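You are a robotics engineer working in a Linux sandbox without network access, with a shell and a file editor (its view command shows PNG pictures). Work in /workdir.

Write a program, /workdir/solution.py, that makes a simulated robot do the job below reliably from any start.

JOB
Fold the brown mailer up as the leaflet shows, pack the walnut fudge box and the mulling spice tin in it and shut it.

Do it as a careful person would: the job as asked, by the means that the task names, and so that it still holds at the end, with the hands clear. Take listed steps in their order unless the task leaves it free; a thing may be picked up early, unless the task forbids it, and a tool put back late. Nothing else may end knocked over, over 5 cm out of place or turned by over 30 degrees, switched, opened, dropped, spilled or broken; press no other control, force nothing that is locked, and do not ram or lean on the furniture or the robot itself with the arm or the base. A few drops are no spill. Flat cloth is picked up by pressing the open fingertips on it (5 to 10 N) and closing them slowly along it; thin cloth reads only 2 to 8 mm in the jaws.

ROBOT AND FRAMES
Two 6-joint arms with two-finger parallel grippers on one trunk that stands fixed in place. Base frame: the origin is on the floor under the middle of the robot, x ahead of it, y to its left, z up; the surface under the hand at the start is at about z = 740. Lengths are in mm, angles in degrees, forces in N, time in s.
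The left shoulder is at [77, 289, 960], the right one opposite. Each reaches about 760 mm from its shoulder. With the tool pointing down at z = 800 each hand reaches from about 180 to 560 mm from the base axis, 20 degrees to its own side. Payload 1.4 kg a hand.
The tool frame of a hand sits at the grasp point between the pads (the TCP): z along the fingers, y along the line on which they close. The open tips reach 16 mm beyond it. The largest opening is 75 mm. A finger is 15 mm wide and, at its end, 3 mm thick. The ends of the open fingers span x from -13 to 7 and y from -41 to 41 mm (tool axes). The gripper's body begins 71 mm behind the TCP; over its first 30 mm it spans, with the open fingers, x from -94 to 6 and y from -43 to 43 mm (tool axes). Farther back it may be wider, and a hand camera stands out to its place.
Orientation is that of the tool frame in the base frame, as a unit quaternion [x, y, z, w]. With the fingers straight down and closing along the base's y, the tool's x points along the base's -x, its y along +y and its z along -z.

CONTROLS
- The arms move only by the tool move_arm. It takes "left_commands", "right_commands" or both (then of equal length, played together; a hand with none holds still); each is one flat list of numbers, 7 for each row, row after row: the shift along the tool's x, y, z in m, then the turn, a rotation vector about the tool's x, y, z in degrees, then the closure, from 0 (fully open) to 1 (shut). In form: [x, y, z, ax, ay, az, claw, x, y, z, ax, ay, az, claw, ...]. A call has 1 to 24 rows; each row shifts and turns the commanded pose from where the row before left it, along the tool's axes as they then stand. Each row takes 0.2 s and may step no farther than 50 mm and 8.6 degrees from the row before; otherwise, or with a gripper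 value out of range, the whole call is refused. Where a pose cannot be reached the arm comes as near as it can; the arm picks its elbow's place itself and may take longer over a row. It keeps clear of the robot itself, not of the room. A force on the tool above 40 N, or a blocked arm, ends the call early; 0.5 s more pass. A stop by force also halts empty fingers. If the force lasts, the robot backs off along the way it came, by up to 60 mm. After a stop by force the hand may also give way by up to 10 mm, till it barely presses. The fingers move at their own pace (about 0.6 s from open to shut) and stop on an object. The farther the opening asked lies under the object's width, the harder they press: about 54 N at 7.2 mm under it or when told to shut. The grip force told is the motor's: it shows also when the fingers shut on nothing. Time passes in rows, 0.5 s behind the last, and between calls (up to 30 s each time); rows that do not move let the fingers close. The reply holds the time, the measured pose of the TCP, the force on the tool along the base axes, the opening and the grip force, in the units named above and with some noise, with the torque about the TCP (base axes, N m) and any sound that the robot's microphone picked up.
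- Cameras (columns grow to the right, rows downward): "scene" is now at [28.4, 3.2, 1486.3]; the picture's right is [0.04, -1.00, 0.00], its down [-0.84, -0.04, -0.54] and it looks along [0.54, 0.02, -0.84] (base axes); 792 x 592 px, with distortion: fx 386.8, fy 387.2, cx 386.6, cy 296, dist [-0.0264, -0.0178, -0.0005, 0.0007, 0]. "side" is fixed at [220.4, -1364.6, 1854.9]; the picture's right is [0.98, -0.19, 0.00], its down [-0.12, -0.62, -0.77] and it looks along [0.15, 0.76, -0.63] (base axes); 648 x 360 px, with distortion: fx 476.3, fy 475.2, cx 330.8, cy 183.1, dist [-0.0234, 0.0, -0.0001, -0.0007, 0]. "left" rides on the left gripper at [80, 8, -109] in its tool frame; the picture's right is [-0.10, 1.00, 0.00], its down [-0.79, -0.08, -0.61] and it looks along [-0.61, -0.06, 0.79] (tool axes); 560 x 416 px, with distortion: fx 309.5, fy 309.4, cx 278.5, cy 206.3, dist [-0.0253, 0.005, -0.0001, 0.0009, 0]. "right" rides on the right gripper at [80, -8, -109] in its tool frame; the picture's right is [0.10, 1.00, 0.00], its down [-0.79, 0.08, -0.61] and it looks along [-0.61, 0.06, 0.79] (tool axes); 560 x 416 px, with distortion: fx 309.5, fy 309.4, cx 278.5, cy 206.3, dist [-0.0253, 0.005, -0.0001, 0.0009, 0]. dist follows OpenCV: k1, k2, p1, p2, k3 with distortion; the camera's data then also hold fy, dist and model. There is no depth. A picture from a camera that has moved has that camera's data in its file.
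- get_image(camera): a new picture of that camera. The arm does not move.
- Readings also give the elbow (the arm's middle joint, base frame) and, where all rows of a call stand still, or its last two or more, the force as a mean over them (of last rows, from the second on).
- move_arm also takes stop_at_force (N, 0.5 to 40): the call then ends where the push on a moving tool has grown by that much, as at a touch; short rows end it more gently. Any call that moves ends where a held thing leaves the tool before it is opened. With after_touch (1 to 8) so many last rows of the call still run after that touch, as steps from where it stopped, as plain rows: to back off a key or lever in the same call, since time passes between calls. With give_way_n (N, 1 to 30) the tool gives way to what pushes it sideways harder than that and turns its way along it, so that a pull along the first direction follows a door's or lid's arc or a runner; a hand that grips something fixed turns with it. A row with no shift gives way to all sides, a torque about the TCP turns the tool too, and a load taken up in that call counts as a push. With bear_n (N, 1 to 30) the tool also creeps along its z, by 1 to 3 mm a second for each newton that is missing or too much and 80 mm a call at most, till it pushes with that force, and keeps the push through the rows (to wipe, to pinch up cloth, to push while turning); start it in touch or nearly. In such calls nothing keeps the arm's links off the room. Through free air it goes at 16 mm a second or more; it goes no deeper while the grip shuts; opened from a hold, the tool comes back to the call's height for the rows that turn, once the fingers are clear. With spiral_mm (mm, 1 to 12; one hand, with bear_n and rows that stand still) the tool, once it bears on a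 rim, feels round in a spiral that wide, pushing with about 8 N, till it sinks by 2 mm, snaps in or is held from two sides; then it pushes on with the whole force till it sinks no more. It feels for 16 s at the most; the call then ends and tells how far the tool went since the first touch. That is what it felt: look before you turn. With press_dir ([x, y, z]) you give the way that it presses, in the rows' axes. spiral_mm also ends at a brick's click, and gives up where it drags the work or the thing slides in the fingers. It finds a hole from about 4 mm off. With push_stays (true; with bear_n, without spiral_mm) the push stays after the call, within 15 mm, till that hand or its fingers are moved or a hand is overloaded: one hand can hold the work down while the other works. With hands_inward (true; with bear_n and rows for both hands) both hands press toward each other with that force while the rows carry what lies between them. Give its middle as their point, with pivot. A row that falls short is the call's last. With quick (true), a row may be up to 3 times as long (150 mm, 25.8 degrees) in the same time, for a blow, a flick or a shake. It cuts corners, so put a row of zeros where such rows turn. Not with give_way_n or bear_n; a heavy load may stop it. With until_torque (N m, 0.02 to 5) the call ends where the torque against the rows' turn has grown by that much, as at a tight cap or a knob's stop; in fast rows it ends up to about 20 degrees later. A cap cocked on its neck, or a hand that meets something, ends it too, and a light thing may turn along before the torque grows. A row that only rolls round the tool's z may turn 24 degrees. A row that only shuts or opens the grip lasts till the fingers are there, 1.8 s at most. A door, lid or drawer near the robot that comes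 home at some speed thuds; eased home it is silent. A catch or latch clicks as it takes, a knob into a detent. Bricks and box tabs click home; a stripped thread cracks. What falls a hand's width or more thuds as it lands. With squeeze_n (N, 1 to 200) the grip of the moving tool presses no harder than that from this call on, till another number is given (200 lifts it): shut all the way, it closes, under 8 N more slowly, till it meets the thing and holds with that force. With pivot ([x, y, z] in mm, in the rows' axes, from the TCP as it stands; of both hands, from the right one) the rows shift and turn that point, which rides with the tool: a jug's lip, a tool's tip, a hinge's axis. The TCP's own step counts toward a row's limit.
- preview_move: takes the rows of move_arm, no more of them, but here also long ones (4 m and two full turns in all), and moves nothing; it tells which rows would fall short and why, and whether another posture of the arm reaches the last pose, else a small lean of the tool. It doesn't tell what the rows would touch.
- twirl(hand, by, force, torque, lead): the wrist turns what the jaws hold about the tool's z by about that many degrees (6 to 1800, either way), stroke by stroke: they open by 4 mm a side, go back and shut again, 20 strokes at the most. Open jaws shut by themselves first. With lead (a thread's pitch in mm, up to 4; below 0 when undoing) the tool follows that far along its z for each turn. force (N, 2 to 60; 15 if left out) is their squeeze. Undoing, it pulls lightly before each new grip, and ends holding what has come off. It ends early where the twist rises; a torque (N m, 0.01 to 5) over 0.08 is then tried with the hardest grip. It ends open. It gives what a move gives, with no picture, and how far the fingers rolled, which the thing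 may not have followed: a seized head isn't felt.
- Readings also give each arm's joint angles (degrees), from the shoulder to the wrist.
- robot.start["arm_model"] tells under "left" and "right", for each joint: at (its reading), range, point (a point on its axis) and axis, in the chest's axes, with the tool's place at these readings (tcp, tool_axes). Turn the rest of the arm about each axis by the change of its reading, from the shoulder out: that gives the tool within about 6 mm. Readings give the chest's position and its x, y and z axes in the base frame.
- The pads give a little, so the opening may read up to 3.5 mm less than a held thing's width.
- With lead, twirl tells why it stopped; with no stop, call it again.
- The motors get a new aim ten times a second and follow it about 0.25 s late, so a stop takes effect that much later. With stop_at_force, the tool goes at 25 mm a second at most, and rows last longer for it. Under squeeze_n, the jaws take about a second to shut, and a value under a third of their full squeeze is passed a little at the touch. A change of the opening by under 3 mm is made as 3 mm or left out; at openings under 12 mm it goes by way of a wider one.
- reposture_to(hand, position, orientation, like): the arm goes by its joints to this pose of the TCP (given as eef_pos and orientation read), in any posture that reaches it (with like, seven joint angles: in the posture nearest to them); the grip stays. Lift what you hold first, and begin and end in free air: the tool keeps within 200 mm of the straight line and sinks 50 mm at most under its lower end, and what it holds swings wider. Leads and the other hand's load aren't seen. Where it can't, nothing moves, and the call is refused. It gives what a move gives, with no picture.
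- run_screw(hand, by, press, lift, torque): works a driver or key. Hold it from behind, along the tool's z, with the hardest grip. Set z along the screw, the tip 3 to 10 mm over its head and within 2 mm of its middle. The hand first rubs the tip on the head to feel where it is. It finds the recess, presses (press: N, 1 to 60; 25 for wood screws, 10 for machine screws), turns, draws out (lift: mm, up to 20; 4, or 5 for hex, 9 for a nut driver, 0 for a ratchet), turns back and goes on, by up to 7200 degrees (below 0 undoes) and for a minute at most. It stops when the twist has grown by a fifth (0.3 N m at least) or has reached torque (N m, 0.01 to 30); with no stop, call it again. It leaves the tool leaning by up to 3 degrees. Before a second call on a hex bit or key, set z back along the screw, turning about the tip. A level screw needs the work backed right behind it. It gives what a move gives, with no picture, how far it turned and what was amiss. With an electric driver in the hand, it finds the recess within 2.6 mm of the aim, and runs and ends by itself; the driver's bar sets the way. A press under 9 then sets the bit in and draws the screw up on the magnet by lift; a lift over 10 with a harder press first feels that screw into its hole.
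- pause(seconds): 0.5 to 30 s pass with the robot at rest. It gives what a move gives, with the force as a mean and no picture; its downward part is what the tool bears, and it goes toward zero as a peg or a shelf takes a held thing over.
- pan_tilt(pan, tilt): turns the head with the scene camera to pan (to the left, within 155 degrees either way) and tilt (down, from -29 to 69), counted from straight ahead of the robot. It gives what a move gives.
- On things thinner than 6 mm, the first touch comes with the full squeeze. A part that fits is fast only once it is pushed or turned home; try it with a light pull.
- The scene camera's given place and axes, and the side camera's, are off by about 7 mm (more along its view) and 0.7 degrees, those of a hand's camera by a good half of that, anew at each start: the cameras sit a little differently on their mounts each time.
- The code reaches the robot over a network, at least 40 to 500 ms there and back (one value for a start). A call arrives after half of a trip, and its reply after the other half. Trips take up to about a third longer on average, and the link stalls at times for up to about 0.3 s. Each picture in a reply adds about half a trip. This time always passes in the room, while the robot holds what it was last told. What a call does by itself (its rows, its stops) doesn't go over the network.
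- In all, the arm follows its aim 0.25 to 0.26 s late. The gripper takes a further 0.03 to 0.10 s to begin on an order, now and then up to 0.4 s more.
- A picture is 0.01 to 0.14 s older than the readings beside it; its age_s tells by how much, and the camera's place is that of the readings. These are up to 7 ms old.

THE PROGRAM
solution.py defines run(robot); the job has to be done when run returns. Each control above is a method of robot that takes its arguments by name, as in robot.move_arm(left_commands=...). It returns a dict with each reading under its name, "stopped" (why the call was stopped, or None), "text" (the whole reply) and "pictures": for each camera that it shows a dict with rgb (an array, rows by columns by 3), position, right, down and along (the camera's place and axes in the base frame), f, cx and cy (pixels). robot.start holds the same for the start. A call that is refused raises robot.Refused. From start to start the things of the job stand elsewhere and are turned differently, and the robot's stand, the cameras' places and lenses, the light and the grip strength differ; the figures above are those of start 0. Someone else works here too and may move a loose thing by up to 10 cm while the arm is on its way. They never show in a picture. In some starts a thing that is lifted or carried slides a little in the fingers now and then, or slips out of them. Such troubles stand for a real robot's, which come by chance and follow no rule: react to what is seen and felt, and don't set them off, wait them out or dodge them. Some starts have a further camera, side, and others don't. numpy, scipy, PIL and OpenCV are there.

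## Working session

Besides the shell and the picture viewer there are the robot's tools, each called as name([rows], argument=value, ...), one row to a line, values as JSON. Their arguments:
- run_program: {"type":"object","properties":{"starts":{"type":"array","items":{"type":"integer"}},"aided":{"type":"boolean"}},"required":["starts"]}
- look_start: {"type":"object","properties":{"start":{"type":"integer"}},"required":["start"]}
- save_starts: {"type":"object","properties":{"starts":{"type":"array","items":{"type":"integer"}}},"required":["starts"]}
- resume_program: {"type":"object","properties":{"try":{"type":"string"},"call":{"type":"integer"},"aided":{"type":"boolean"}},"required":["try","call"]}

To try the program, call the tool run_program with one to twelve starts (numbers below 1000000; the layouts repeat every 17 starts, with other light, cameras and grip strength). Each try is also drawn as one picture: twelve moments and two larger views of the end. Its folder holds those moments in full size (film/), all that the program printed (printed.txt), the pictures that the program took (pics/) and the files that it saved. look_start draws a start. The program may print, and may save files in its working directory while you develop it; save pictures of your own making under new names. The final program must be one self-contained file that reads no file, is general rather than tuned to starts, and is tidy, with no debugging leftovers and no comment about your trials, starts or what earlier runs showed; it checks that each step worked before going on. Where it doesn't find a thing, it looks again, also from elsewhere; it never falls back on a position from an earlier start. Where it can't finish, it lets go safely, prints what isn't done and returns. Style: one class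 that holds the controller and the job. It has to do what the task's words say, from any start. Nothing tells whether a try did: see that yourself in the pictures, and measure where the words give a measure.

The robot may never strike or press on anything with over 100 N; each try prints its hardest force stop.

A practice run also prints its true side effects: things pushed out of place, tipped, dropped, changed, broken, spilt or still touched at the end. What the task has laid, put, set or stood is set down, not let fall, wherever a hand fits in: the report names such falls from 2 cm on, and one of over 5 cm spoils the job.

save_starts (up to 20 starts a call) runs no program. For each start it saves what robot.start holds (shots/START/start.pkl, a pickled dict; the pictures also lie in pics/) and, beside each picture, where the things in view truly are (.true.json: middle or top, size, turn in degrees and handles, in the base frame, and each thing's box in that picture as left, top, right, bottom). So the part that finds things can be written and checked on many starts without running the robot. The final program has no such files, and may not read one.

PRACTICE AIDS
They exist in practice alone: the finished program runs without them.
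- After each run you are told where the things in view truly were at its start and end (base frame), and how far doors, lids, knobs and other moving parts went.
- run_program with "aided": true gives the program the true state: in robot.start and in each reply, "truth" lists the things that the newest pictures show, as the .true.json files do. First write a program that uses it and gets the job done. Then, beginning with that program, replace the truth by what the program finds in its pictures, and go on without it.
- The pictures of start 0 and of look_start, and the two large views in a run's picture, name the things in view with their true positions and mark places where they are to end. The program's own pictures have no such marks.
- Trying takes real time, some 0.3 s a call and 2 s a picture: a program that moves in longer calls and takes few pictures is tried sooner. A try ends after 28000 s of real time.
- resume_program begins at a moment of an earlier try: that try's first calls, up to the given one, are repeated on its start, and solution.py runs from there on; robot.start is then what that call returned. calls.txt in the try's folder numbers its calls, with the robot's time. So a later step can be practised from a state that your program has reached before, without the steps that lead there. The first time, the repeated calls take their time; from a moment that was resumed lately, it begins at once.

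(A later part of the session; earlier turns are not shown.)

```bash
cd /workdir && cat src/2_see.py src/3_cal.py
```

```text
    # ---------------------------------------------------------------- pictures

    @staticmethod
    def given_pose(picture):
        axes = np.column_stack([picture['right'], picture['down'], picture['along']])
        return pose(picture['position'], nearest_rotation(axes))

    def look(self, hand=None):
        """A picture from a hand's camera, or else the head's, with the camera's true pose."""
        name = NAME.get(hand, 'scene')
        picture = dict(self.robot.get_image(camera=name)['pictures'][name])
        if hand:
            picture['pose'] = self.where(hand) @ self.mount[hand] @ twist(self.error[hand][11:17])
        else:
            picture['pose'] = self.given_pose(picture) @ self.scene_fix
        return self.develop(picture)

    def develop(self, picture):
        """Add a picture's colours relative to the table's, and maps of how light, brown, red and pale it is."""
        smooth = gaussian_filter(picture['rgb'].astype(np.float32), (.7, .7, 0)) + 6
        points = grid(np.arange(200, 640, 10), np.arange(-600, 601, 10), [TABLE])
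        colours = np.stack([self.sample(picture, smooth[..., k], points) for k in range(3)], -1)
        colours = colours[colours[:, 1] > .6 * np.percentile(colours[colours[:, 1] > 0, 1], 80)]
        warmth = colours[:, 0] / colours[:, 1]
        red, green, blue = np.moveaxis(smooth / np.median(colours[warmth <= np.percentile(warmth, 40)], 0), -1, 0)
        picture.update(light=(red + green + blue) / 3, tint=red - blue, red=np.log(red / green) / .5,
                       brown=np.clip(np.log(red / blue) / .14 - .7, 0, 1), pale=np.log(blue) / .16)
        return picture

    @staticmethod
    def project(picture, points, camera=None):
        local = place(inverse(picture['pose'] if camera is None else camera), points)
        x, y = np.moveaxis(local[..., :2] / np.maximum(local[..., 2:], 1e-3), -1, 0)
        k1, k2, p1, p2 = picture.get('dist', [0] * 4)[:4]
        r2 = np.minimum(x * x + y * y, 2.5)
        gain = 1 + k1 * r2 + k2 * r2 * r2
        column = (x * gain + 2 * p1 * x * y + p2 * (r2 + 2 * x * x)) * picture['f'] + picture['cx']
        row = (y * gain + p1 * (r2 + 2 * y * y) + 2 * p2 * x * y) * picture.get('fy', picture['f']) + picture['cy']
        return np.stack([column, row], -1)

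    def sample(self, picture, values, points):
        """A map's values where the picture shows the points, and zero for points out of view."""
        pixels = self.project(picture, points)
        return map_coordinates(values, [pixels[..., 1], pixels[..., 0]], order=1)

    def search(self, picture, values, outline, outward, start, reach, swing, inset=0):
        """The pose on the table, near the start, at which a map falls most across an outline, and the least fall.

        The outline has a row of points for each of its sides."""
        for step in 9, 3, 1:
            margin, pitch = 2 + step * .6, np.degrees(step / np.linalg.norm(outline[..., :2], axis=-1).mean())
            shifts, found = grid(*[np.arange(-(reach // step), reach // step + 1) * step] * 2, [0]), []
            for yaw in np.arange(-(swing // pitch), swing // pitch + 1) * pitch:
                at = start @ pose([0, 0, 0], rz(yaw))
                inside, outside = (self.sample(picture, values, place(at, outline + outward * way) + shifts[:, None, None])
                                   for way in (-max(margin, inset), margin))
                falls = np.tanh(inside - outside).mean(-1)
                scores = falls.min(1) + falls.mean(1)
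                found.append((scores.max(), pose(shifts[scores.argmax()]) @ at, falls[scores.argmax()].min()))
            _, start, fall = max(found, key=lambda entry: entry[0])
            reach, swing = step * 1.4, pitch * 1.4
        return start, fall

    def spot_thing(self, picture, thing, near, reach):
        """A thing's likeliest pose within reach of a given one, and how clearly it shows there, up to 1."""
        outward = np.array([[[1, 0, 0]], [[-1, 0, 0]], [[0, 1, 0]], [[0, -1, 0]]])
        outline = outward + np.cross(outward, [0, 0, 1]) * np.linspace(-.75, .75, 7)[:, None]
        outline = outline * [thing.length / 2, thing.width / 2, 0] + outward * (thing.height - thing.level) / 2.5
        return self.search(picture, picture[thing.look], outline + [0, 0, thing.level], outward, near, reach, 90, 13)

    def card_edges(self, picture, camera, points, outward, reach):
        """Where brown gives way to the table near each point: pixels, their normals, and which count."""
        pixels = self.project(picture, points, camera)
        across = self.project(picture, points + outward, camera) - pixels
        along = self.project(picture, points + np.cross(outward, points - camera[:3, 3]) / 300, camera) - pixels
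        along /= np.linalg.norm(along, axis=1)[:, None] + 1e-9
        across -= along * (across * along).sum(1)[:, None]
        across /= np.linalg.norm(across, axis=1)[:, None] + 1e-9
        steps = np.arange(-reach - 4, reach + 4.1, .5)
        probes = pixels[:, None] + across[:, None] * steps[:, None]
        light, tint = (map_coordinates(picture[name], [probes[..., 1], probes[..., 0]], order=1, mode='nearest')
                       for name in ('light', 'tint'))
        fall = np.roll(tint, 2, 1) - np.roll(tint, -2, 1)
        sharp = fall / (np.roll(light, 4, 1) + .15)
        sharp[:, :8] = sharp[:, -8:] = 0
        index, best = np.arange(len(points)), np.clip(sharp.argmax(1), 8, len(steps) - 9)
        before, peak, after = (sharp[index, best + k] for k in (-1, 0, 1))
        offset = steps[best] + np.clip(.25 * (before - after) / np.minimum(before - 2 * peak + after, -1e-6), -.5, .5)
        size = picture['rgb'].shape[1::-1]
        good = (place(inverse(camera), points)[:, 2] > 20) & ((pixels > 4) & (pixels < np.array(size) - 5)).all(1)
        good &= (peak > .07) & (light[index, best + 8] > .35 * light[index, best - 6]) & (light[index, best - 6] > .15)
        return pixels + across * offset[:, None], across, good

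    def sight_blank(self, picture, reaches=(36, 28, 20, 12, 6, 3, 3)):
        """The camera's pose in the flat blank's frame, the weight of that fit, and its count of edge points."""
        camera = inverse(self.box) @ picture['pose']
        _, points, outward = silhouette(camera[:3, 3], {}, 4)
        for reach in reaches:
            edges, across, good = self.card_edges(picture, camera, points, outward, reach)

            def misses(x):
                pixels = self.project(picture, points[good], camera @ twist(x))
                return np.r_[((pixels - edges[good]) * across[good]).sum(1), x * np.repeat([.02, .07], 3)]

            fit = least_squares(misses, np.zeros(6), loss='cauchy', f_scale=max(.5, reach / 6))
            camera = camera @ twist(fit.x)
        slopes = np.column_stack([(misses(step) - misses(0 * step)) / 1e-3 for step in np.eye(6) * 1e-3])
        spread = np.linalg.inv(slopes.T @ slopes) * 1.5 ** 2 + np.diag(np.repeat([.3, .09], 3) ** 2)
        matched = np.abs(fit.fun[:-6]) < 1
        return camera, np.linalg.cholesky(np.linalg.inv(spread)).T, matched.sum() * (matched.sum() > .6 * good.sum())

    def spot_mailer(self, picture, near, reach, swing):
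        """The mailer's rough pose, within a reach and a swing of a given one."""
        numbers, flat, outward = silhouette(place(inverse(near), picture['pose'][:3, 3]), self.folds, 30)
        points = on_panels(self.folds, numbers, flat)
        return self.search(picture, picture['brown'], points[None], outward[None], near, reach, swing)[0]

    def fit_mailer(self, picture, box, reaches=(6, 4, 2.5, 2)):
        """The mailer's pose and folds that put its outline on the picture's edges, and the share that fits."""
        folds = dict(self.folds)
        free = [key for key in folds if key[0] in ('back', 'lid', 'tuck', 'wing')]
        for reach in reaches:
            camera = inverse(box) @ picture['pose']
            numbers, flat, outward = silhouette(camera[:3, 3], folds, 5)
            edges, across, good = self.card_edges(picture, camera, on_panels(folds, numbers, flat), outward, reach)

            def misses(x):
                points = place(pose([*x[:2], 0], rz(x[2])), on_panels({**folds, **dict(zip(free, x[3:]))}, numbers, flat))
                off = ((self.project(picture, points, camera) - edges) * across).sum(1)
                return np.r_[off[good], x[:3] / 20, (x[3:] - [self.folds[key] for key in free]) / 8]

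            fit = least_squares(misses, np.r_[0, 0, 0, [folds[key] for key in free]], loss='cauchy',
                                f_scale=max(.6, reach / 4), ftol=1e-4)
            box, folds = box @ pose([*fit.x[:2], 0], rz(fit.x[2])), {**folds, **dict(zip(free, fit.x[3:]))}
        return box, folds, (np.abs(fit.fun[:good.sum()]) < 1).sum() / len(good)

    def best_folds(self, picture, choices):
        """Of several changes to the folds, the one whose panels best explain the picture's colour and shading."""
        eye, swept = place(inverse(self.box), picture['pose'][:3, 3]), []
        frames = [panel_frames({**self.folds, **choice}) for choice in choices]
        for key in frames[0]:
            if not all(np.allclose(frames[0][key], other[key]) for other in frames):
                swept += [place(other[key], np.pad(panel_corners(*key), ((0, 0), (0, 1)))) for other in frames]
        swept = np.vstack(swept)
        swept = eye + (swept - eye) * (eye[2] / (eye[2] - swept[:, 2:]))
        low, high = swept.min(0) - 8, swept.max(0) + 8
        pitch = max(1.5, np.sqrt(np.prod((high - low)[:2]) / 6000))
        points = grid(np.arange(low[0], high[0], pitch), np.arange(low[1], high[1], pitch), [0])
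        brown, light = (self.sample(picture, picture[name], place(self.box, points)) for name in ('brown', 'light'))
        shade, costs = np.log(light + .1), []
        for choice in choices:
            panels = panels_met(eye, points, {**self.folds, **choice})
            uneven = [np.minimum(np.abs(shade[panels == k] - np.median(shade[panels == k])), .6).sum()
                      for k in np.unique(panels[panels >= 0])]
            costs.append(np.abs(brown - (panels >= 0)).sum() + sum(uneven))
        self.dbg_costs = np.array(costs) * pitch ** 2
        return choices[int(np.argmin(costs))]

    def peek(self, hand, target, distance=330):
        """A picture of a point from a hand's camera, taken from above and from the hand's own side."""
        for swing, lean in product((80, 55, 30, 0), (12, 0, -15)):
            axes = rz(-swing * hand) @ ry(-lean) @ DOWN
            camera = target - axes @ ry(14) @ self.mount[hand][:3, 2] * distance
            goal = pose(camera - axes @ self.mount[hand][:3, 3], axes)
            if place(goal, HULL)[:, 0].min() > 190 and self.reaches(hand, [goal], 4):
                self.travel({hand: [Key(goal, OPEN)] * 2})
                break
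        picture = self.look(hand)
        self.park([hand])
        return picture

    def views(self, target):
        """Pictures of a point, from the head first, and then from each hand in turn."""
        yield self.look()
        for hand in sorted(NAME, key=lambda hand: -hand * target[1]):
            yield self.peek(hand, target)

    def find_blank(self):
        """Find the flat blank, and use it to correct the pose of the head's camera."""
        for pan, tilt in (8, 60), (-20, 55), (30, 55):
            self.reply = self.robot.pan_tilt(pan=pan, tilt=tilt)
            picture = self.look()
            self.box = self.spot_mailer(picture, on_table(380, 0), 240, 75)
            camera, _, count = self.sight_blank(picture, (8, 5, 3, 3))
            if count > 200:
                self.scene_fix = inverse(self.given_pose(picture)) @ self.box @ camera
                self.bench = on_table(np.clip(380, self.box[0, 3] - 90, self.box[0, 3] + 75), 0)
                return
        raise Stuck('the blank is not in sight')

    def survey(self, *scans, views=None):
        """Find the mailer anew. Each scan lists changes to its folds, the expected one first; take over the one seen."""
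        for scan in scans:
            self.folds.update(scan[0])
        for picture in views or self.views(self.box[:3, 3]):
            before = self.box, dict(self.folds)
            for _ in range(3):
                self.box, fitted, share = self.fit_mailer(picture, self.spot_mailer(picture, self.box, 125, 35))
                folds = dict(self.folds)
                for scan in scans:
                    self.folds.update(self.best_folds(picture, scan))
                if folds == self.folds:
                    break
            self.dbg_survey(picture, fitted, share)
            if share > .5:
                if 30 < self.folds['back', 0] < 80:
                    self.folds['back', 0] = fitted['back', 0] - 1
                return
            self.box, self.folds = before
        raise Stuck('the mailer is not in sight')

    def approach(self, ways):
        """Bring the hands near the mailer, and make sure that it has not been moved meanwhile."""
        self.travel(ways)
        picture = self.look()
        there, _, share = self.fit_mailer(picture, self.spot_mailer(picture, self.box, 125, 35), (4, 2))
        if apart(there, self.box) > 12 and share > max(.3, self.fit_mailer(picture, self.box, (2,))[2] + .1):
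            raise Stuck('the mailer has been moved')

    def find_thing(self, hand):
        """Find a hand's thing on the table, with the head's camera or else with that hand's."""
        for target in None, (400, 350), (400, 520), (520, 300), (300, 250):
            picture = self.peek(hand, np.array([target[0], target[1] * hand, TABLE])) if target else self.look()
            at, clear = self.spot_thing(picture, THINGS[hand], on_table(410, 370 * hand), 260)
            self.dbg_thing(hand, at, clear)
            if clear > .62:
                self.things[hand] = at
                return
        raise Stuck(f'the {THINGS[hand].name} is not in sight')
    # ---------------------------------------------------------------- calibration

    def viewpoints(self, hand, count):
        """Well spread postures from which the hand's camera sees the blank, in a short order."""
        random, found = np.random.default_rng(1), []
        while len(found) < 6 * count:
            axes = turn([*random.normal(0, 23, 2), 0]) @ rz(random.uniform(-150, 90) * hand) @ DOWN
            sight = axes @ self.mount[hand][:3, 2]
            target = place(self.box, [random.uniform(-20, 130), random.uniform(-40, 100) * hand, 0])
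            camera = target - sight * random.uniform(200, 300)
            goal = pose(camera - axes @ self.mount[hand][:3, 3], axes)
            if sight[2] > -.65 or goal[2, 3] < TABLE + 85:
                continue
            q, room = self.motors_for(hand, goal)
            ahead = np.r_[self.chain(hand, q)[1][3:, 0], camera[0], goal[0, 3]]
            if room > 9 and q[2] > 42 and 225 < ahead.min() and ahead.max() < self.box[0, 3] + 260:
                found.append((q, goal))
        chosen = [min(found, key=lambda view: view[1][2, 2])]
        while len(chosen) < count:
            chosen.append(max(found, key=lambda view: min(np.linalg.norm(view[0] - q) for q, _ in chosen)))
        order = [chosen.pop(0)]
        while chosen:
            order.append(chosen.pop(int(np.argmin([np.abs(q - order[-1][0]).max() for q, _ in chosen]))))
        return [q for q, _ in order]

    def see_fingertips(self, hand, pictures):
        """The pixels of the open fingers' ends, which stand dark against all that was seen."""
        light = gaussian_filter(np.max([picture['rgb'].mean(2) for picture in pictures], 0), .5)
        camera, found = self.mount[hand] @ twist(self.error[hand][11:17]), []
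        for side in (1, -1):
            point = np.array([5.5, side * (OPEN / 2 + 1.3), 15.5])
            column, row = self.project(pictures[0], point, camera).astype(int) - [20, 25]
            window = cv2.resize(light[row:row + 45, column:column + 40], None, fx=4, fy=4)
            rows, columns = np.nonzero(window < (np.percentile(window, 2) + np.percentile(window, 70)) / 2)
            if len(rows) and rows.min() > 8:
                top = rows < rows.min() + 5
                found.append((point, (np.array([columns[top].mean(), rows.min()]) - 1.5) / 4 + [column, row]))
        return found

    def fit_arm(self, hand, sights, tips=(), touches=()):
        """Fit the arm's errors to its sights of the blank and its fingertips, and to its touches."""
        sags = [self.sag(hand, sight['q']) for sight in sights]

        def misses(x):
            error = TYPICAL + x * SPREAD
            base, mount, out = self.base(hand, error), self.mount[hand] @ twist(error[11:17]), [x]
            for sight, sag in zip(sights, sags):
                seen = sight['box'] @ pose(sight['camera'][:3, 3] * (1 + error[17]), sight['camera'][:3, :3])
                camera = base @ self.chain(hand, sight['q'] + error[:6] + sag)[0] @ mount
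                out.append(sight['weight'] @ twist_of(inverse(seen) @ camera))
            for point, pixel in tips:
                out.append((self.project(sights[0]['picture'], point, mount) - pixel) / .6)
            for q, height in touches:
                out.append([(place(base @ self.chain(hand, q + error[:6])[0], TIP)[2] - height) / .3])
            return np.concatenate(out)

        fit = least_squares(misses, (self.error[hand] - TYPICAL) / SPREAD, loss='cauchy' if touches else 'soft_l1',
                            f_scale=2.5, max_nfev=8)
        self.error[hand] = TYPICAL + fit.x * SPREAD
        self.key[hand] = self.key[hand]._replace(pose=self.true_pose(hand, self.joints[hand]))
        return np.percentile(np.abs(fit.fun), 80)

    def calibrate(self, hand):
        """Learn where the hand and its camera truly are, with the flat blank as the gauge."""
        sights, touches, lags = [], [], []
        for q in self.viewpoints(hand, 12):
            self.travel({hand: [Key(self.true_pose(hand, q), OPEN)] * 2})
            picture = self.look(hand)
            lags.append((self.command[hand], self.reading(hand)))
            camera, weight, count = self.sight_blank(picture)
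            if count > 50:
                sights.append(dict(q=self.motors(hand), box=self.box, camera=camera, weight=weight, picture=picture))
                self.fit_arm(hand, sights)
        if len(sights) < 6:
            raise Stuck(f'the {NAME[hand]} camera does not see the blank')
        slip = least_squares(lambda x: np.ravel([twist_of(inverse(read) @ twist(x) @ aim) * np.repeat([1, 3], 3)
                                                 for aim, read in lags]), np.zeros(6)).x
        self.command[hand] = twist(slip) @ self.command[hand]
        tips = self.see_fingertips(hand, [sight['picture'] for sight in sights])
        self.fit_arm(hand, sights, tips)
        points = (0, 130), (20, 20), (-80, 50), (90, 70), (0, 195), (-25, 60), (170, 100), (-90, 115)
        goals = [pose(place(self.box, [u, v * hand, CARD + TIP[2]]), rz(-20 * hand) @ DOWN) for u, v in points]
        for goal in [goal for goal in goals if goal[0, 3] > 230 and self.reaches(hand, [raised(goal, 30), goal], 4)][:3]:
            self.travel({hand: [Key(raised(goal, 30), 0), raised(goal, 8)]})
            self.move({hand: [goal, Key(raised(goal, -1), force=(0, 0, 10))]}, 3)
            q = self.motors(hand)
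            if self.felt(hand)[2] > 5:
                touches.append((q + self.sag(hand, q, self.felt(hand)), TABLE + CARD))
            self.move({hand: [goal, raised(goal, 30)]}, 15)
        self.miss[hand] = self.fit_arm(hand, sights, tips, touches)
        self.dbg_note(f'cal {NAME[hand]} sights {len(sights)} tips {len(tips)} touches {len(touches)} miss {self.miss[hand]:.1f} {self.error[hand][:11]}')

    def calibrated(self, hand):
        """Whether the arm's errors explain what it saw and felt, with the blank lying still all the while."""
        before = self.box
        self.survey()
        if self.miss[hand] < 2.5 and apart(before, self.box) < 4:
            self.home = pose([*np.mean([error[6:8] for error in self.error.values()], 0) / 2, 0]) @ on_table(400, 0)
            return True
        self.error[hand], self.miss[hand] = TYPICAL.copy(), np.inf
        self.key[hand] = self.key[hand]._replace(pose=self.true_pose(hand, self.joints[hand]))
        return False
```

```bash
cd /workdir && cat src/4_things.py src/5_fold.py src/8_job.py dev/harness.py dev/full.py dev/mk.sh dev/lg.py
```

```text
    # ---------------------------------------------------------------- the things to pack

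    def grip_for(self, hand, places, flip):
        """The tool's pose in a thing's frame that leaves the arm most room at all the thing's places."""
        grips = []
        for lean in 0, -12, -24:
            axes = rz(flip) @ ry(lean) @ DOWN
            grip = pose([0, 0, 7 + abs(lean) / 8] - axes @ (TIP + [-2, 0, 0]), axes)
            room = min(self.motors_for(hand, raised(at @ grip, lift))[1] for at in places for lift in (0, 85))
            grips.append((min(room, 15) - abs(lean) / 10, grip))
        return max(grips, key=lambda entry: entry[0])

    def pick(self, grips):
        """Take each hand's thing off the table, after a last look at it from that hand."""
        def above(hand, height, back=0):
            return raised(self.things[hand] @ grips[hand] @ pose([back, 0, 0]), height)

        self.travel({hand: [Key(above(hand, 75, 20), OPEN), above(hand, 45, 20), above(hand, 45, 20)] for hand in grips})
        for hand in grips:
            at, clear = self.spot_thing(self.look(hand), THINGS[hand], self.things[hand], 45)
            self.dbg_thing(hand, at, clear)
            if clear > .35 and apart(at, self.things[hand]) < 45:
                self.things[hand] = at
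            elif hand not in self.doubted:
                self.doubted.add(hand)
                raise Stuck(f'the {THINGS[hand].name} is not where it was')
            self.doubted.discard(hand)
        self.move({hand: [above(hand, 22)] * 2 for hand in grips}, 15)
        self.settle(grips)
        self.move({hand: above(hand, 0) for hand in grips}, 8)
        self.hold(grips, 4, 35, squeeze_n=10)
        self.held = {hand: above(hand, 0) for hand in grips}
        self.move({hand: above(hand, 18) for hand in grips}, 9)
        self.check_held()

    def holds(self, hand):
        return abs(self.opening(hand) - THINGS[hand].width + 1) < 5

    def check_held(self):
        for hand in self.held:
            if not self.holds(hand):
                raise Stuck(f'the {THINGS[hand].name} is not in the jaws')

    def set_down(self, goals):
        """Lower the held things to the given poses of the tools, and let go of them."""
        self.move({hand: [raised(goal, 6), goal] for hand, goal in goals.items()}, 6)
        self.hold(goals, 3, OPEN)
        self.held = {}
        self.move({hand: raised(goal, 70) for hand, goal in goals.items()}, 25)

    def in_the_way(self):
        """The hands whose things lie where the hands have to work."""
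        hands = []
        for hand, thing in THINGS.items():
            self.find_thing(hand)
            corners = place(self.things[hand], grid([-.5, .5], [-.5, .5], [0]) * [thing.length, thing.width, 0])
            hands += [hand] * int((corners[:, 1] * hand).min() < 315)
        return hands

    def clear_way(self):
        """Set the things that lie in the way farther aside."""
        blank = place(self.box, silhouette(np.array([0, 0, 1000.]), {}, 20)[1])
        grips, goals = {}, {}
        for hand in self.in_the_way():
            aside = max(385, (blank[np.abs(blank[:, 0] - 360) < 85, 1] * hand).max() + 55)
            choices = [(*self.grip_for(hand, [self.things[hand], at], flip), at)
                       for at in (on_table(360, aside * hand, yaw) for yaw in (0, 180)) for flip in (0, 180)]
            _, grips[hand], goal = max(choices, key=lambda choice: choice[0])
            goals[hand] = goal @ grips[hand]
        if grips:
            self.pick(grips)
            self.travel({hand: raised(goal, 18) for hand, goal in goals.items()})
            self.held = goals
            self.check_held()
            self.set_down(goals)

    def lies_square(self):
        self.survey()
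        offset = twist_of(inverse(self.bench) @ self.box)
        return np.abs(offset[:2]).max() < 15 and abs(offset[5]) < 4

    def slide(self):
        """Slide and turn the blank square before the robot, between two fingertips in opposite notches of its outline."""
        if self.lies_square():
            return
        offset = twist_of(inverse(self.box) @ self.bench)
        way = [self.box @ twist(offset * share / max(1, abs(offset[5]) / 25)) for share in np.linspace(0, 1, 5)]
        goal = way[-1]

        def tool(hand, diagonal, swing, box, gap=0., lift=0.):
            axes = ry(-8) @ rz(-swing * hand) @ DOWN
            point = [hand * diagonal * (63 + gap), hand * (152 + gap), lift]
            return pose(place(box, point) - axes @ TIP, axes)

        def room(hand, diagonal, swing):
            tools = [tool(hand, diagonal, swing, box, 12, lift) for box in way[::4] for lift in (0, 55)]
            return min(min(self.motors_for(hand, at)[1], (place(at, HULL)[:, 0].min() - 165) / 2) for at in tools)

        swings = {diagonal: {hand: max((0, 30, 60, 80), key=lambda swing: min(room(hand, diagonal, swing), 12))
                             for hand in NAME} for diagonal in (1, -1)}
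        diagonal = max(swings, key=lambda side: min(room(hand, side, swings[side][hand]) for hand in NAME))

        def keys(*stages):
            return {hand: [Key(tool(hand, diagonal, swings[diagonal][hand], box, gap, lift), 0, (0, 0, force))
                           for box, gap, lift, force in stages] for hand in NAME}

        self.approach(keys((way[0], 12, 55, 0), (way[0], 12, 8, 0)))
        self.move(keys((way[0], 12, 0, 0), (way[0], 12, 0, 3), *((box, -5, 0, 3) for box in way)), 9)
        self.dbg('slid')
        self.move(keys((goal, -5, 1, 0)))
        self.settle(NAME)
        self.move(keys((goal, 8, 1, 0), (goal, 12, 55, 0)), 14)
        self.box = goal

    # ---------------------------------------------------------------- folding

    def pinch(self, hand, end, roll, width, pin=47, ask=None, lift=-.5, force=22.5, lean=30, v=118):
        """The waypoint with one fingertip pressed down inside a wall's crease, and the other beyond that wall.

        The end is 1 for the back wall and -1 for the front wall; the hand rolls about the pressed tip."""
        tip = np.array([5, -end * (width / 2 + 1.2), 16])
        goal = self.spot(hand, [pin * end, v, CARD + lift], ry(-end * roll) @ rx(-lean) @ rz(-90) @ DOWN, tip)
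        lever = goal[:3, :3] @ (tip * [1, hand, 0]) * (1 if roll > -2 else .55)
        return Key(goal, width if ask is None else ask, wrench([0, 0, force], lever))

    def grips(self, hand):
        return self.reply[NAME[hand] + '_grasp_force'] > 3.5

    def lift_wall(self, end):
        """Pinch a wall's edge off the table and roll it up, stroke by stroke, till both hands hold it there."""
        def both(*keys):
            return {hand: [self.pinch(hand, end, *numbers, v=118 if end > 0 else 84, **options)
                           for *numbers, options in keys] for hand in NAME}

        free, top = dict(force=0), 48 if end > 0 else 40
        self.approach(both((-3, OPEN, dict(free, lift=70)), (-3, OPEN, dict(free, lift=8))))
        self.settle(NAME)
        for _ in range(6):
            self.move(both((-3, OPEN, dict(free, lift=0)), (-4, OPEN, {})), 4)
            closing = [(-4 + k / 3, max(ask, 68), dict(ask=ask)) for k, ask in enumerate((71, 67, 63, 59.5))]
            self.move(both(*closing, (16, 66, 48, dict(ask=53, force=21)), (24, 65, 48, dict(ask=50, force=20))),
                      7, squeeze_n=8)
            self.dbg('up')
            if all(self.grips(hand) and self.opening(hand) > 50 for hand in NAME):
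                self.move(both((top, 60, 54, dict(ask=46, force=16, lean=38))), 7, squeeze_n=16)
                self.dbg('top')
                if all(self.grips(hand) and self.opening(hand) > 45 for hand in NAME):
                    return
            self.move(both((16, 62, 52, dict(ask=50, force=10)), (14, OPEN, 50, dict(free, lift=0)),
                           (10, OPEN, 48, dict(free, lift=5)), (-3, OPEN, dict(free, lift=5))), 9, squeeze_n=8)
        raise Stuck('a wall does not come off the table')

    def raise_wall(self, wall):
        """Bend the back or front wall well past upright by its ears, so that it stays standing when let go."""
        end = 1 if wall == 'back' else -1

        def key(hand, roll, width, **options):
            return self.pinch(hand, end, roll, width, **{**dict(pin=52, lean=45, force=14), **options})

        self.lift_wall(end)
        for hand in NAME:
            loose = self.key[hand]._replace(width=OPEN, force=(0, 0, 6))
            self.move({hand: [loose, loose, key(hand, 25, 70, force=0, lift=3), key(hand, 5, 66, force=0, lift=2),
                              key(hand, 2, 62), key(hand, 1, 50), key(hand, 0, 42)]}, 9, squeeze_n=20)
            self.dbg('regrip')
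        roll, width, pin = (50, 11, 50) if end > 0 else (45, 8, 42)
        self.move({hand: [key(hand, 8, 28), key(hand, roll, width, lift=-1.5)] for hand in NAME}, 7)
        self.dbg('over')

        def release(hands):
            self.move({hand: [key(hand, 44, 30), key(hand, 42, 50), key(hand, 40, 66, force=0, lift=0),
                              key(hand, 40, 66, force=0, lift=7, pin=pin)] for hand in hands}, 2.5 if LEFT in hands else 6)
            self.dbg('loose')
            self.move({hand: key(hand, 40, 66, force=0, lift=20, v=190, pin=pin) for hand in hands}, 20)

        if end > 0:
            self.robot.pause(seconds=9)
            release(NAME)
        else:
            release([RIGHT])
            self.crease_front(RIGHT)
            release([LEFT])

    def crease_front(self, hand):
        """Press the bent front wall down as far as its ears allow, so that it stays all but upright."""
        def key(angle, gap=0., force=0.):
            point = np.array([-59, 35, CARD / 2]) + ry(angle) @ [-50, 0, 0]
            touch = self.against(hand, 'front', dict(front=angle), point, rx(-20) @ rz(-90) @ DOWN,
                                 ry(angle) @ [0, 0, -1], gap)
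            return touch._replace(force=self.box[:3, :3] @ [-min(force, 6), 0, force])

        self.travel({hand: [Key(raised(self.key[hand].pose, 50), 0), raised(key(110, 5).pose, 50)]})
        self.move({hand: [key(110, 5), key(120, 1), key(130, 0, 3), key(137, 0, 8), key(144, 0, 24)]}, 8)
        self.dbg('press')
        self.robot.pause(seconds=9)
        self.dbg('dwelt')
        self.move({hand: [key(137, 0, 6), key(128, 1), key(118, 4)]}, 4)
        self.move({hand: raised(key(100, 12).pose, 70)}, 20)
        self.dbg('off')

    def wall_stands(self, wall):
        angles = [65, *range(0, 91, 10)] if wall == 'back' else [81, *range(0, 60, 10), *range(60, 100, 3)]
        self.survey([{(wall, 0): angle} for angle in angles])
        if wall == 'back':
            return self.folds[wall, 0] > 50
        self.folds[wall, 0] += 5 * (self.folds[wall, 0] > 30)
        return self.folds[wall, 0] > 79

    # ---------------------------------------------------------------- the job

    def withdraw(self):
        """Put down what the hands carry, let go of the card, and draw the hands clear."""
        def draw_back(hand):
            self.rebase(hand)
            start = self.key[hand].pose
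            if start[2, 3] < TABLE + 210:
                self.hold([hand], 3, min(OPEN, self.opening(hand) + 20))
                self.move({hand: raised(start @ pose([0, 0, -45]), 10)}, 12)
                self.move({hand: raised(self.key[hand].pose, 50)}, 20)

        def put_back(hand, goal):
            start = self.key[hand].pose
            self.travel({hand: [raised(start, max(0, TABLE + 110 - start[2, 3])), raised(goal, 40)]})
            self.set_down({hand: goal})

        moves = [partial(put_back, hand, goal) for hand, goal in self.held.items() if self.holds(hand)]
        for move in moves + [partial(draw_back, hand) for hand in NAME] + [partial(self.park, [hand]) for hand in NAME]:
            with suppress(Stuck):
                move()
        self.held = {}

    def steps(self):
        """The job's steps, each with what does it and what tells that it is done."""
        def step(name, action, check, *arguments):
            return name, partial(action, *arguments), partial(check, *arguments)

        return [
            *(step(f'measure the {NAME[hand]} arm', self.calibrate, self.calibrated, hand) for hand in NAME),
            step('clear the way', self.clear_way, lambda: not self.in_the_way()),
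            step('lay the blank square', self.slide, self.lies_square),
            *(step(f'raise the {wall} wall', self.raise_wall, self.wall_stands, wall) for wall in ('back', 'front')),
            *(step(f'fold the {NAME[hand]} ears in', self.fold_ears, self.ears_in, hand) for hand in NAME),
            *(step(f'lock the {NAME[hand]} side wall', self.fold_side, self.side_locked, hand) for hand in (RIGHT, LEFT)),
            *(step(f'pack the {THINGS[hand].name}', self.pack, self.packed, hand) for hand in NAME),
            *(step(f'fold the {NAME[hand]} wing', self.fold_flaps, self.flaps_in, hand) for hand in NAME),
            step('shut the lid', self.shut, self.is_shut)]

    def attempt(self, name, action, check):
        """Do a step, and do it again till it is seen to be done."""
        for _ in range(TRIES):
            try:
                action()
                self.park()
            except Stuck as reason:
                print(f'{name}: {reason}')
                self.withdraw()
            if check():
                return
        raise Stuck(f'it did not work in {TRIES} tries')

    def run(self):
        steps = self.steps()
        try:
            self.park()
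            self.find_blank()
            while steps:
                self.attempt(*steps[0])
                steps.pop(0)
            print('The mailer is folded, packed and shut.')
        except Stuck as reason:
            self.withdraw()
            print(f"Stopped, because {reason}. Not done: {', '.join(step[0] for step in steps)}.")


# ======================================================================== DEV
import pickle, base64, time, zlib
np.set_printoptions(precision=1, suppress=True, linewidth=170)
class Spy:
    def __init__(s, robot, n=0):
        s.t=0; s.r=robot; s.start=robot.start; s.n=n; s.truth={}; s.seen=[]; s.Refused=robot.Refused; s.note(robot.start)
    def note(s,r):
        for t in r.get('truth') or []: s.truth[t['name'].replace('brown mailer ','')]=t
        s.seen=[t['name'].replace('brown mailer ','') for t in r.get('truth') or []]; s.t=r.get('time_s',getattr(s,'t',0))
    def __getattr__(s,name):
        def call(**kw):
            r=getattr(s.r,name)(**kw); s.n+=1; s.note(r)
            odd=[l for l in r['text'].split('\n') if l and not any(l.startswith(x) for x in ('time_s','left_','right_','chest','head','left joints','right joints'))]
            if odd and name!='get_image': print('  [%d]'%s.n,' | '.join(odd)[:300])
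            return r
        return call
class Dev(MailerJob):
    def __init__(s, robot, state=None):
        s.pics=[]
        if state is None: MailerJob.__init__(s, Spy(robot))
        else:
            d=pickle.loads(zlib.decompress(base64.b64decode(state))); s.robot=Spy(robot,d.pop('_n')); s.robot.truth={**d.pop('_truth'),**s.robot.truth}; s.things={}; s.heard=''; s.folds={}; s.__dict__.update(d); s.key={h:Key(*k) for h,k in s.key.items()}; s.reply=robot.start
    def mark(s,name):
        s.hold([LEFT],1)
        d={k:v for k,v in s.__dict__.items() if k not in('robot','reply','pics') and not k.startswith('dbg')}; d['key']={h:tuple(k) for h,k in s.key.items()}; d['_n']=s.robot.n; d['_truth']=s.robot.truth
        open(f'state_{name}.txt','w').write(base64.b64encode(zlib.compress(pickle.dumps(d))).decode()); print(f'== {name}: call {s.robot.n} t={s.robot.t} cpu={time.process_time():.0f}')
    def look(s,hand=None):
        p=MailerJob.look(s,hand); s.pics.append({**{k:v for k,v in p.items() if k not in('light','tint','red','brown','pale')},'n':s.robot.n,'hand':hand,'box':s.box,'truth':dict(s.robot.truth),'seen':s.robot.seen,'tools':{h:(s.where(h),s.opening(h)) for h in NAME},'q':{h:s.motors(h) for h in NAME}}); return p
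    def dump(s): pickle.dump(s.pics,open('pics.pkl','wb'))
    def show(s,h,tag=''):
        W=inverse(s.box)@s.where(h); K=inverse(s.box)@s.key[h].pose
        print(f'{s.robot.n} {tag} {NAME[h][0]} tip',place(W,TIP),'err',place(W,TIP)-place(K,TIP),'rot',turn_of(W[:3,:3]@K[:3,:3].T),'F',s.felt(h),'w',s.opening(h),'g',s.reply[NAME[h]+'_grasp_force'])
    def angles(s,tag=''):
        ab=lambda n:''.join(w[0] for w in n.split()) if ' ' in n else n
        m=s.robot.truth.get('brown mailer')
        if 'back wall' not in s.robot.seen:
            w=[place(inverse(s.true_box()),s.robot.truth[n]['centre']) for n in ('left back ear','right back ear','left lid wing','right lid wing') if n in s.robot.seen]
            tag+=' (bw~%s)'%[round(np.degrees(np.arctan2(p[2]-1.5,p[0]-59))) for p in w]
        print(f'{s.robot.n} {tag} box',m['centre'],m['yaw'],m['tilt'],' '.join(f"{ab(n)}={t['now']:.0f}" for n,t in sorted(s.robot.truth.items()) if 'now' in t and n in s.robot.seen and abs(t['now'])>=.5))
    def true_box(s):
        if type(s.robot.r).__name__=='Fake' and s.box is not None: return s.box
        m=s.robot.truth['brown mailer']; return pose([m['centre'][0],m['centre'][1],TABLE],rz(m['yaw']+90))
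    def true_things(s):
        for h,t in THINGS.items():
            m=s.robot.truth[t.name]; s.things[h]=pose([*m['centre'][:2],TABLE],rz(m['yaw']))
    def items(s,tag=''): print(tag,[(s.robot.truth[t.name]['centre'],s.robot.truth[t.name]['yaw'],s.robot.truth[t.name]['tilt']) for t in THINGS.values()])
    def dbg(s,tag,hands=(LEFT,RIGHT)):
        if s.has_truth(): s.angles(tag)
        else: print(s.robot.n,tag,end='')
        B=inverse(getattr(s,'world',np.eye(4))@s.true_box() if s.has_truth() else s.box)
        print('    ',' '.join(f"{NAME[h][0]} "+'/'.join(str(np.round(place(B@s.where(h),[5,k*(s.opening(h)/2+1.2),16]),1).tolist()) for k in ((1,-1) if s.opening(h)>8 else (0,)))+f" F{s.felt(h).round().astype(int).tolist()} w{s.opening(h):.0f} g{s.reply[NAME[h]+'_grasp_force']:.0f}" for h in hands).replace(', ',','))
    def dbg_note(s,t): print('  ',t)
    def has_truth(s): return 'brown mailer' in s.robot.truth
    def dbg_off(s,box):
        if not s.has_truth(): return ''
        T=s.true_box()
        if not hasattr(s,'world'): s.world=pose((box[:3,3]-T[:3,3]))
        return 'off'+str(twist_of(inverse(s.world@T)@box)[[0,1,5]])
    def dbg_survey(s,p,fitted,share):
        f=' '.join(f"{''.join(w[0] for w in k[0].split()) if ' ' in k[0] else k[0]}{' LR'[k[1]].strip()}={v:.0f}" for k,v in s.folds.items() if abs(v)>=1 and k[0] not in('top','inner'))
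        print(f'   survey share {share:.2f} {s.dbg_off(s.box)} {f} fit-back {fitted["back",0]:.0f}')
        if s.has_truth(): s.angles('true')
    def dbg_thing(s,h,at,clear):
        t=s.robot.truth.get(THINGS[h].name); e=''
        if t and hasattr(s,'world'): e=twist_of(inverse(s.world@on_table(*t['centre'][:2],t['yaw']))@at)[[0,1,5]]; e[2]=(e[2]+90)%180-90; e=f"off{e} z{t['centre'][2]} tilt{t['tilt']}"
        print(f'   thing {NAME[h]} {at[:2,3]} clear {clear:.2f} {e}')
    def attempt(s,name,action,check):
        print('##',name); t=s.robot.t; s.tries=0
        def act():
            s.tries+=1
            if s.tries>s.most: raise SystemExit
            action()
        MailerJob.attempt(s,name,act,check); s.done+=1; s.log.append(f"{s.done}:{s.tries}"); s.mark(str(s.done))
    def go(s,last=99,most=3):
        s.most=most
        try:
            if not hasattr(s,'done'): s.done=0; s.log=[]; s.park(); s.find_blank(); print('blank',s.box[:2,3],twist_of(s.scene_fix),s.dbg_off(s.box))
            for step in s.steps()[s.done:last]: s.attempt(*step)
        except Stuck as e: print('STUCK',e)
        except SystemExit: print('GAVE UP')
        except Exception: import traceback; print(traceback.format_exc()[-900:])
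        s.dump(); print('LOG',' '.join(s.log),'t',s.robot.t)
def run(robot):
    Dev(robot,STATE).go()
#!/bin/bash
# usage: mk.sh experiment.py [state file]
cd /workdir; cat src/[0-8]*.py dev/harness.py > solution.py
if [ -n "$2" ]; then echo "STATE='$(cat $2)'" >> solution.py; else echo "STATE=None" >> solution.py; fi
cat $1 >> solution.py; cat src/[0-8]*.py dev/harness.py > dev/job.py; python3 -c "import ast;ast.parse(open('solution.py').read())"
"""lg.py RUN_START from-step to-step : print a part of the log"""
import sys,glob,re,os
d=glob.glob(f'/workdir/runs/{sys.argv[1].replace("s","_start")}')[0]; f=d+'/log.txt'
L=[l for l in open(f if os.path.exists(f) else d+'/printed.txt').read().split('\n') if not re.fullmatch(r'\s*\[\d+\] stops so far.*N',l)]
a,b=int(sys.argv[2]),int(sys.argv[3]); step=None; pat=sys.argv[4] if len(sys.argv)>4 else ''
ends=[int(m[1]) for l in L if (m:=re.match(r'== (\d+):',l))]; step=ends[0] if ends else a
for l in L:
    if a<=step<=b and re.search(pat,l): print(re.sub(r'\.0\b','',re.sub(r' \(bw~[^)]*\)| l[iw][wt]=1\b| r[iw][wt]=1\b| [lr]lw=-\d+|stops so far.*?N','',l)).replace(', ',',')[:230])
    if m:=re.match(r'== (\d+):',l): step=int(m[1])+1
```

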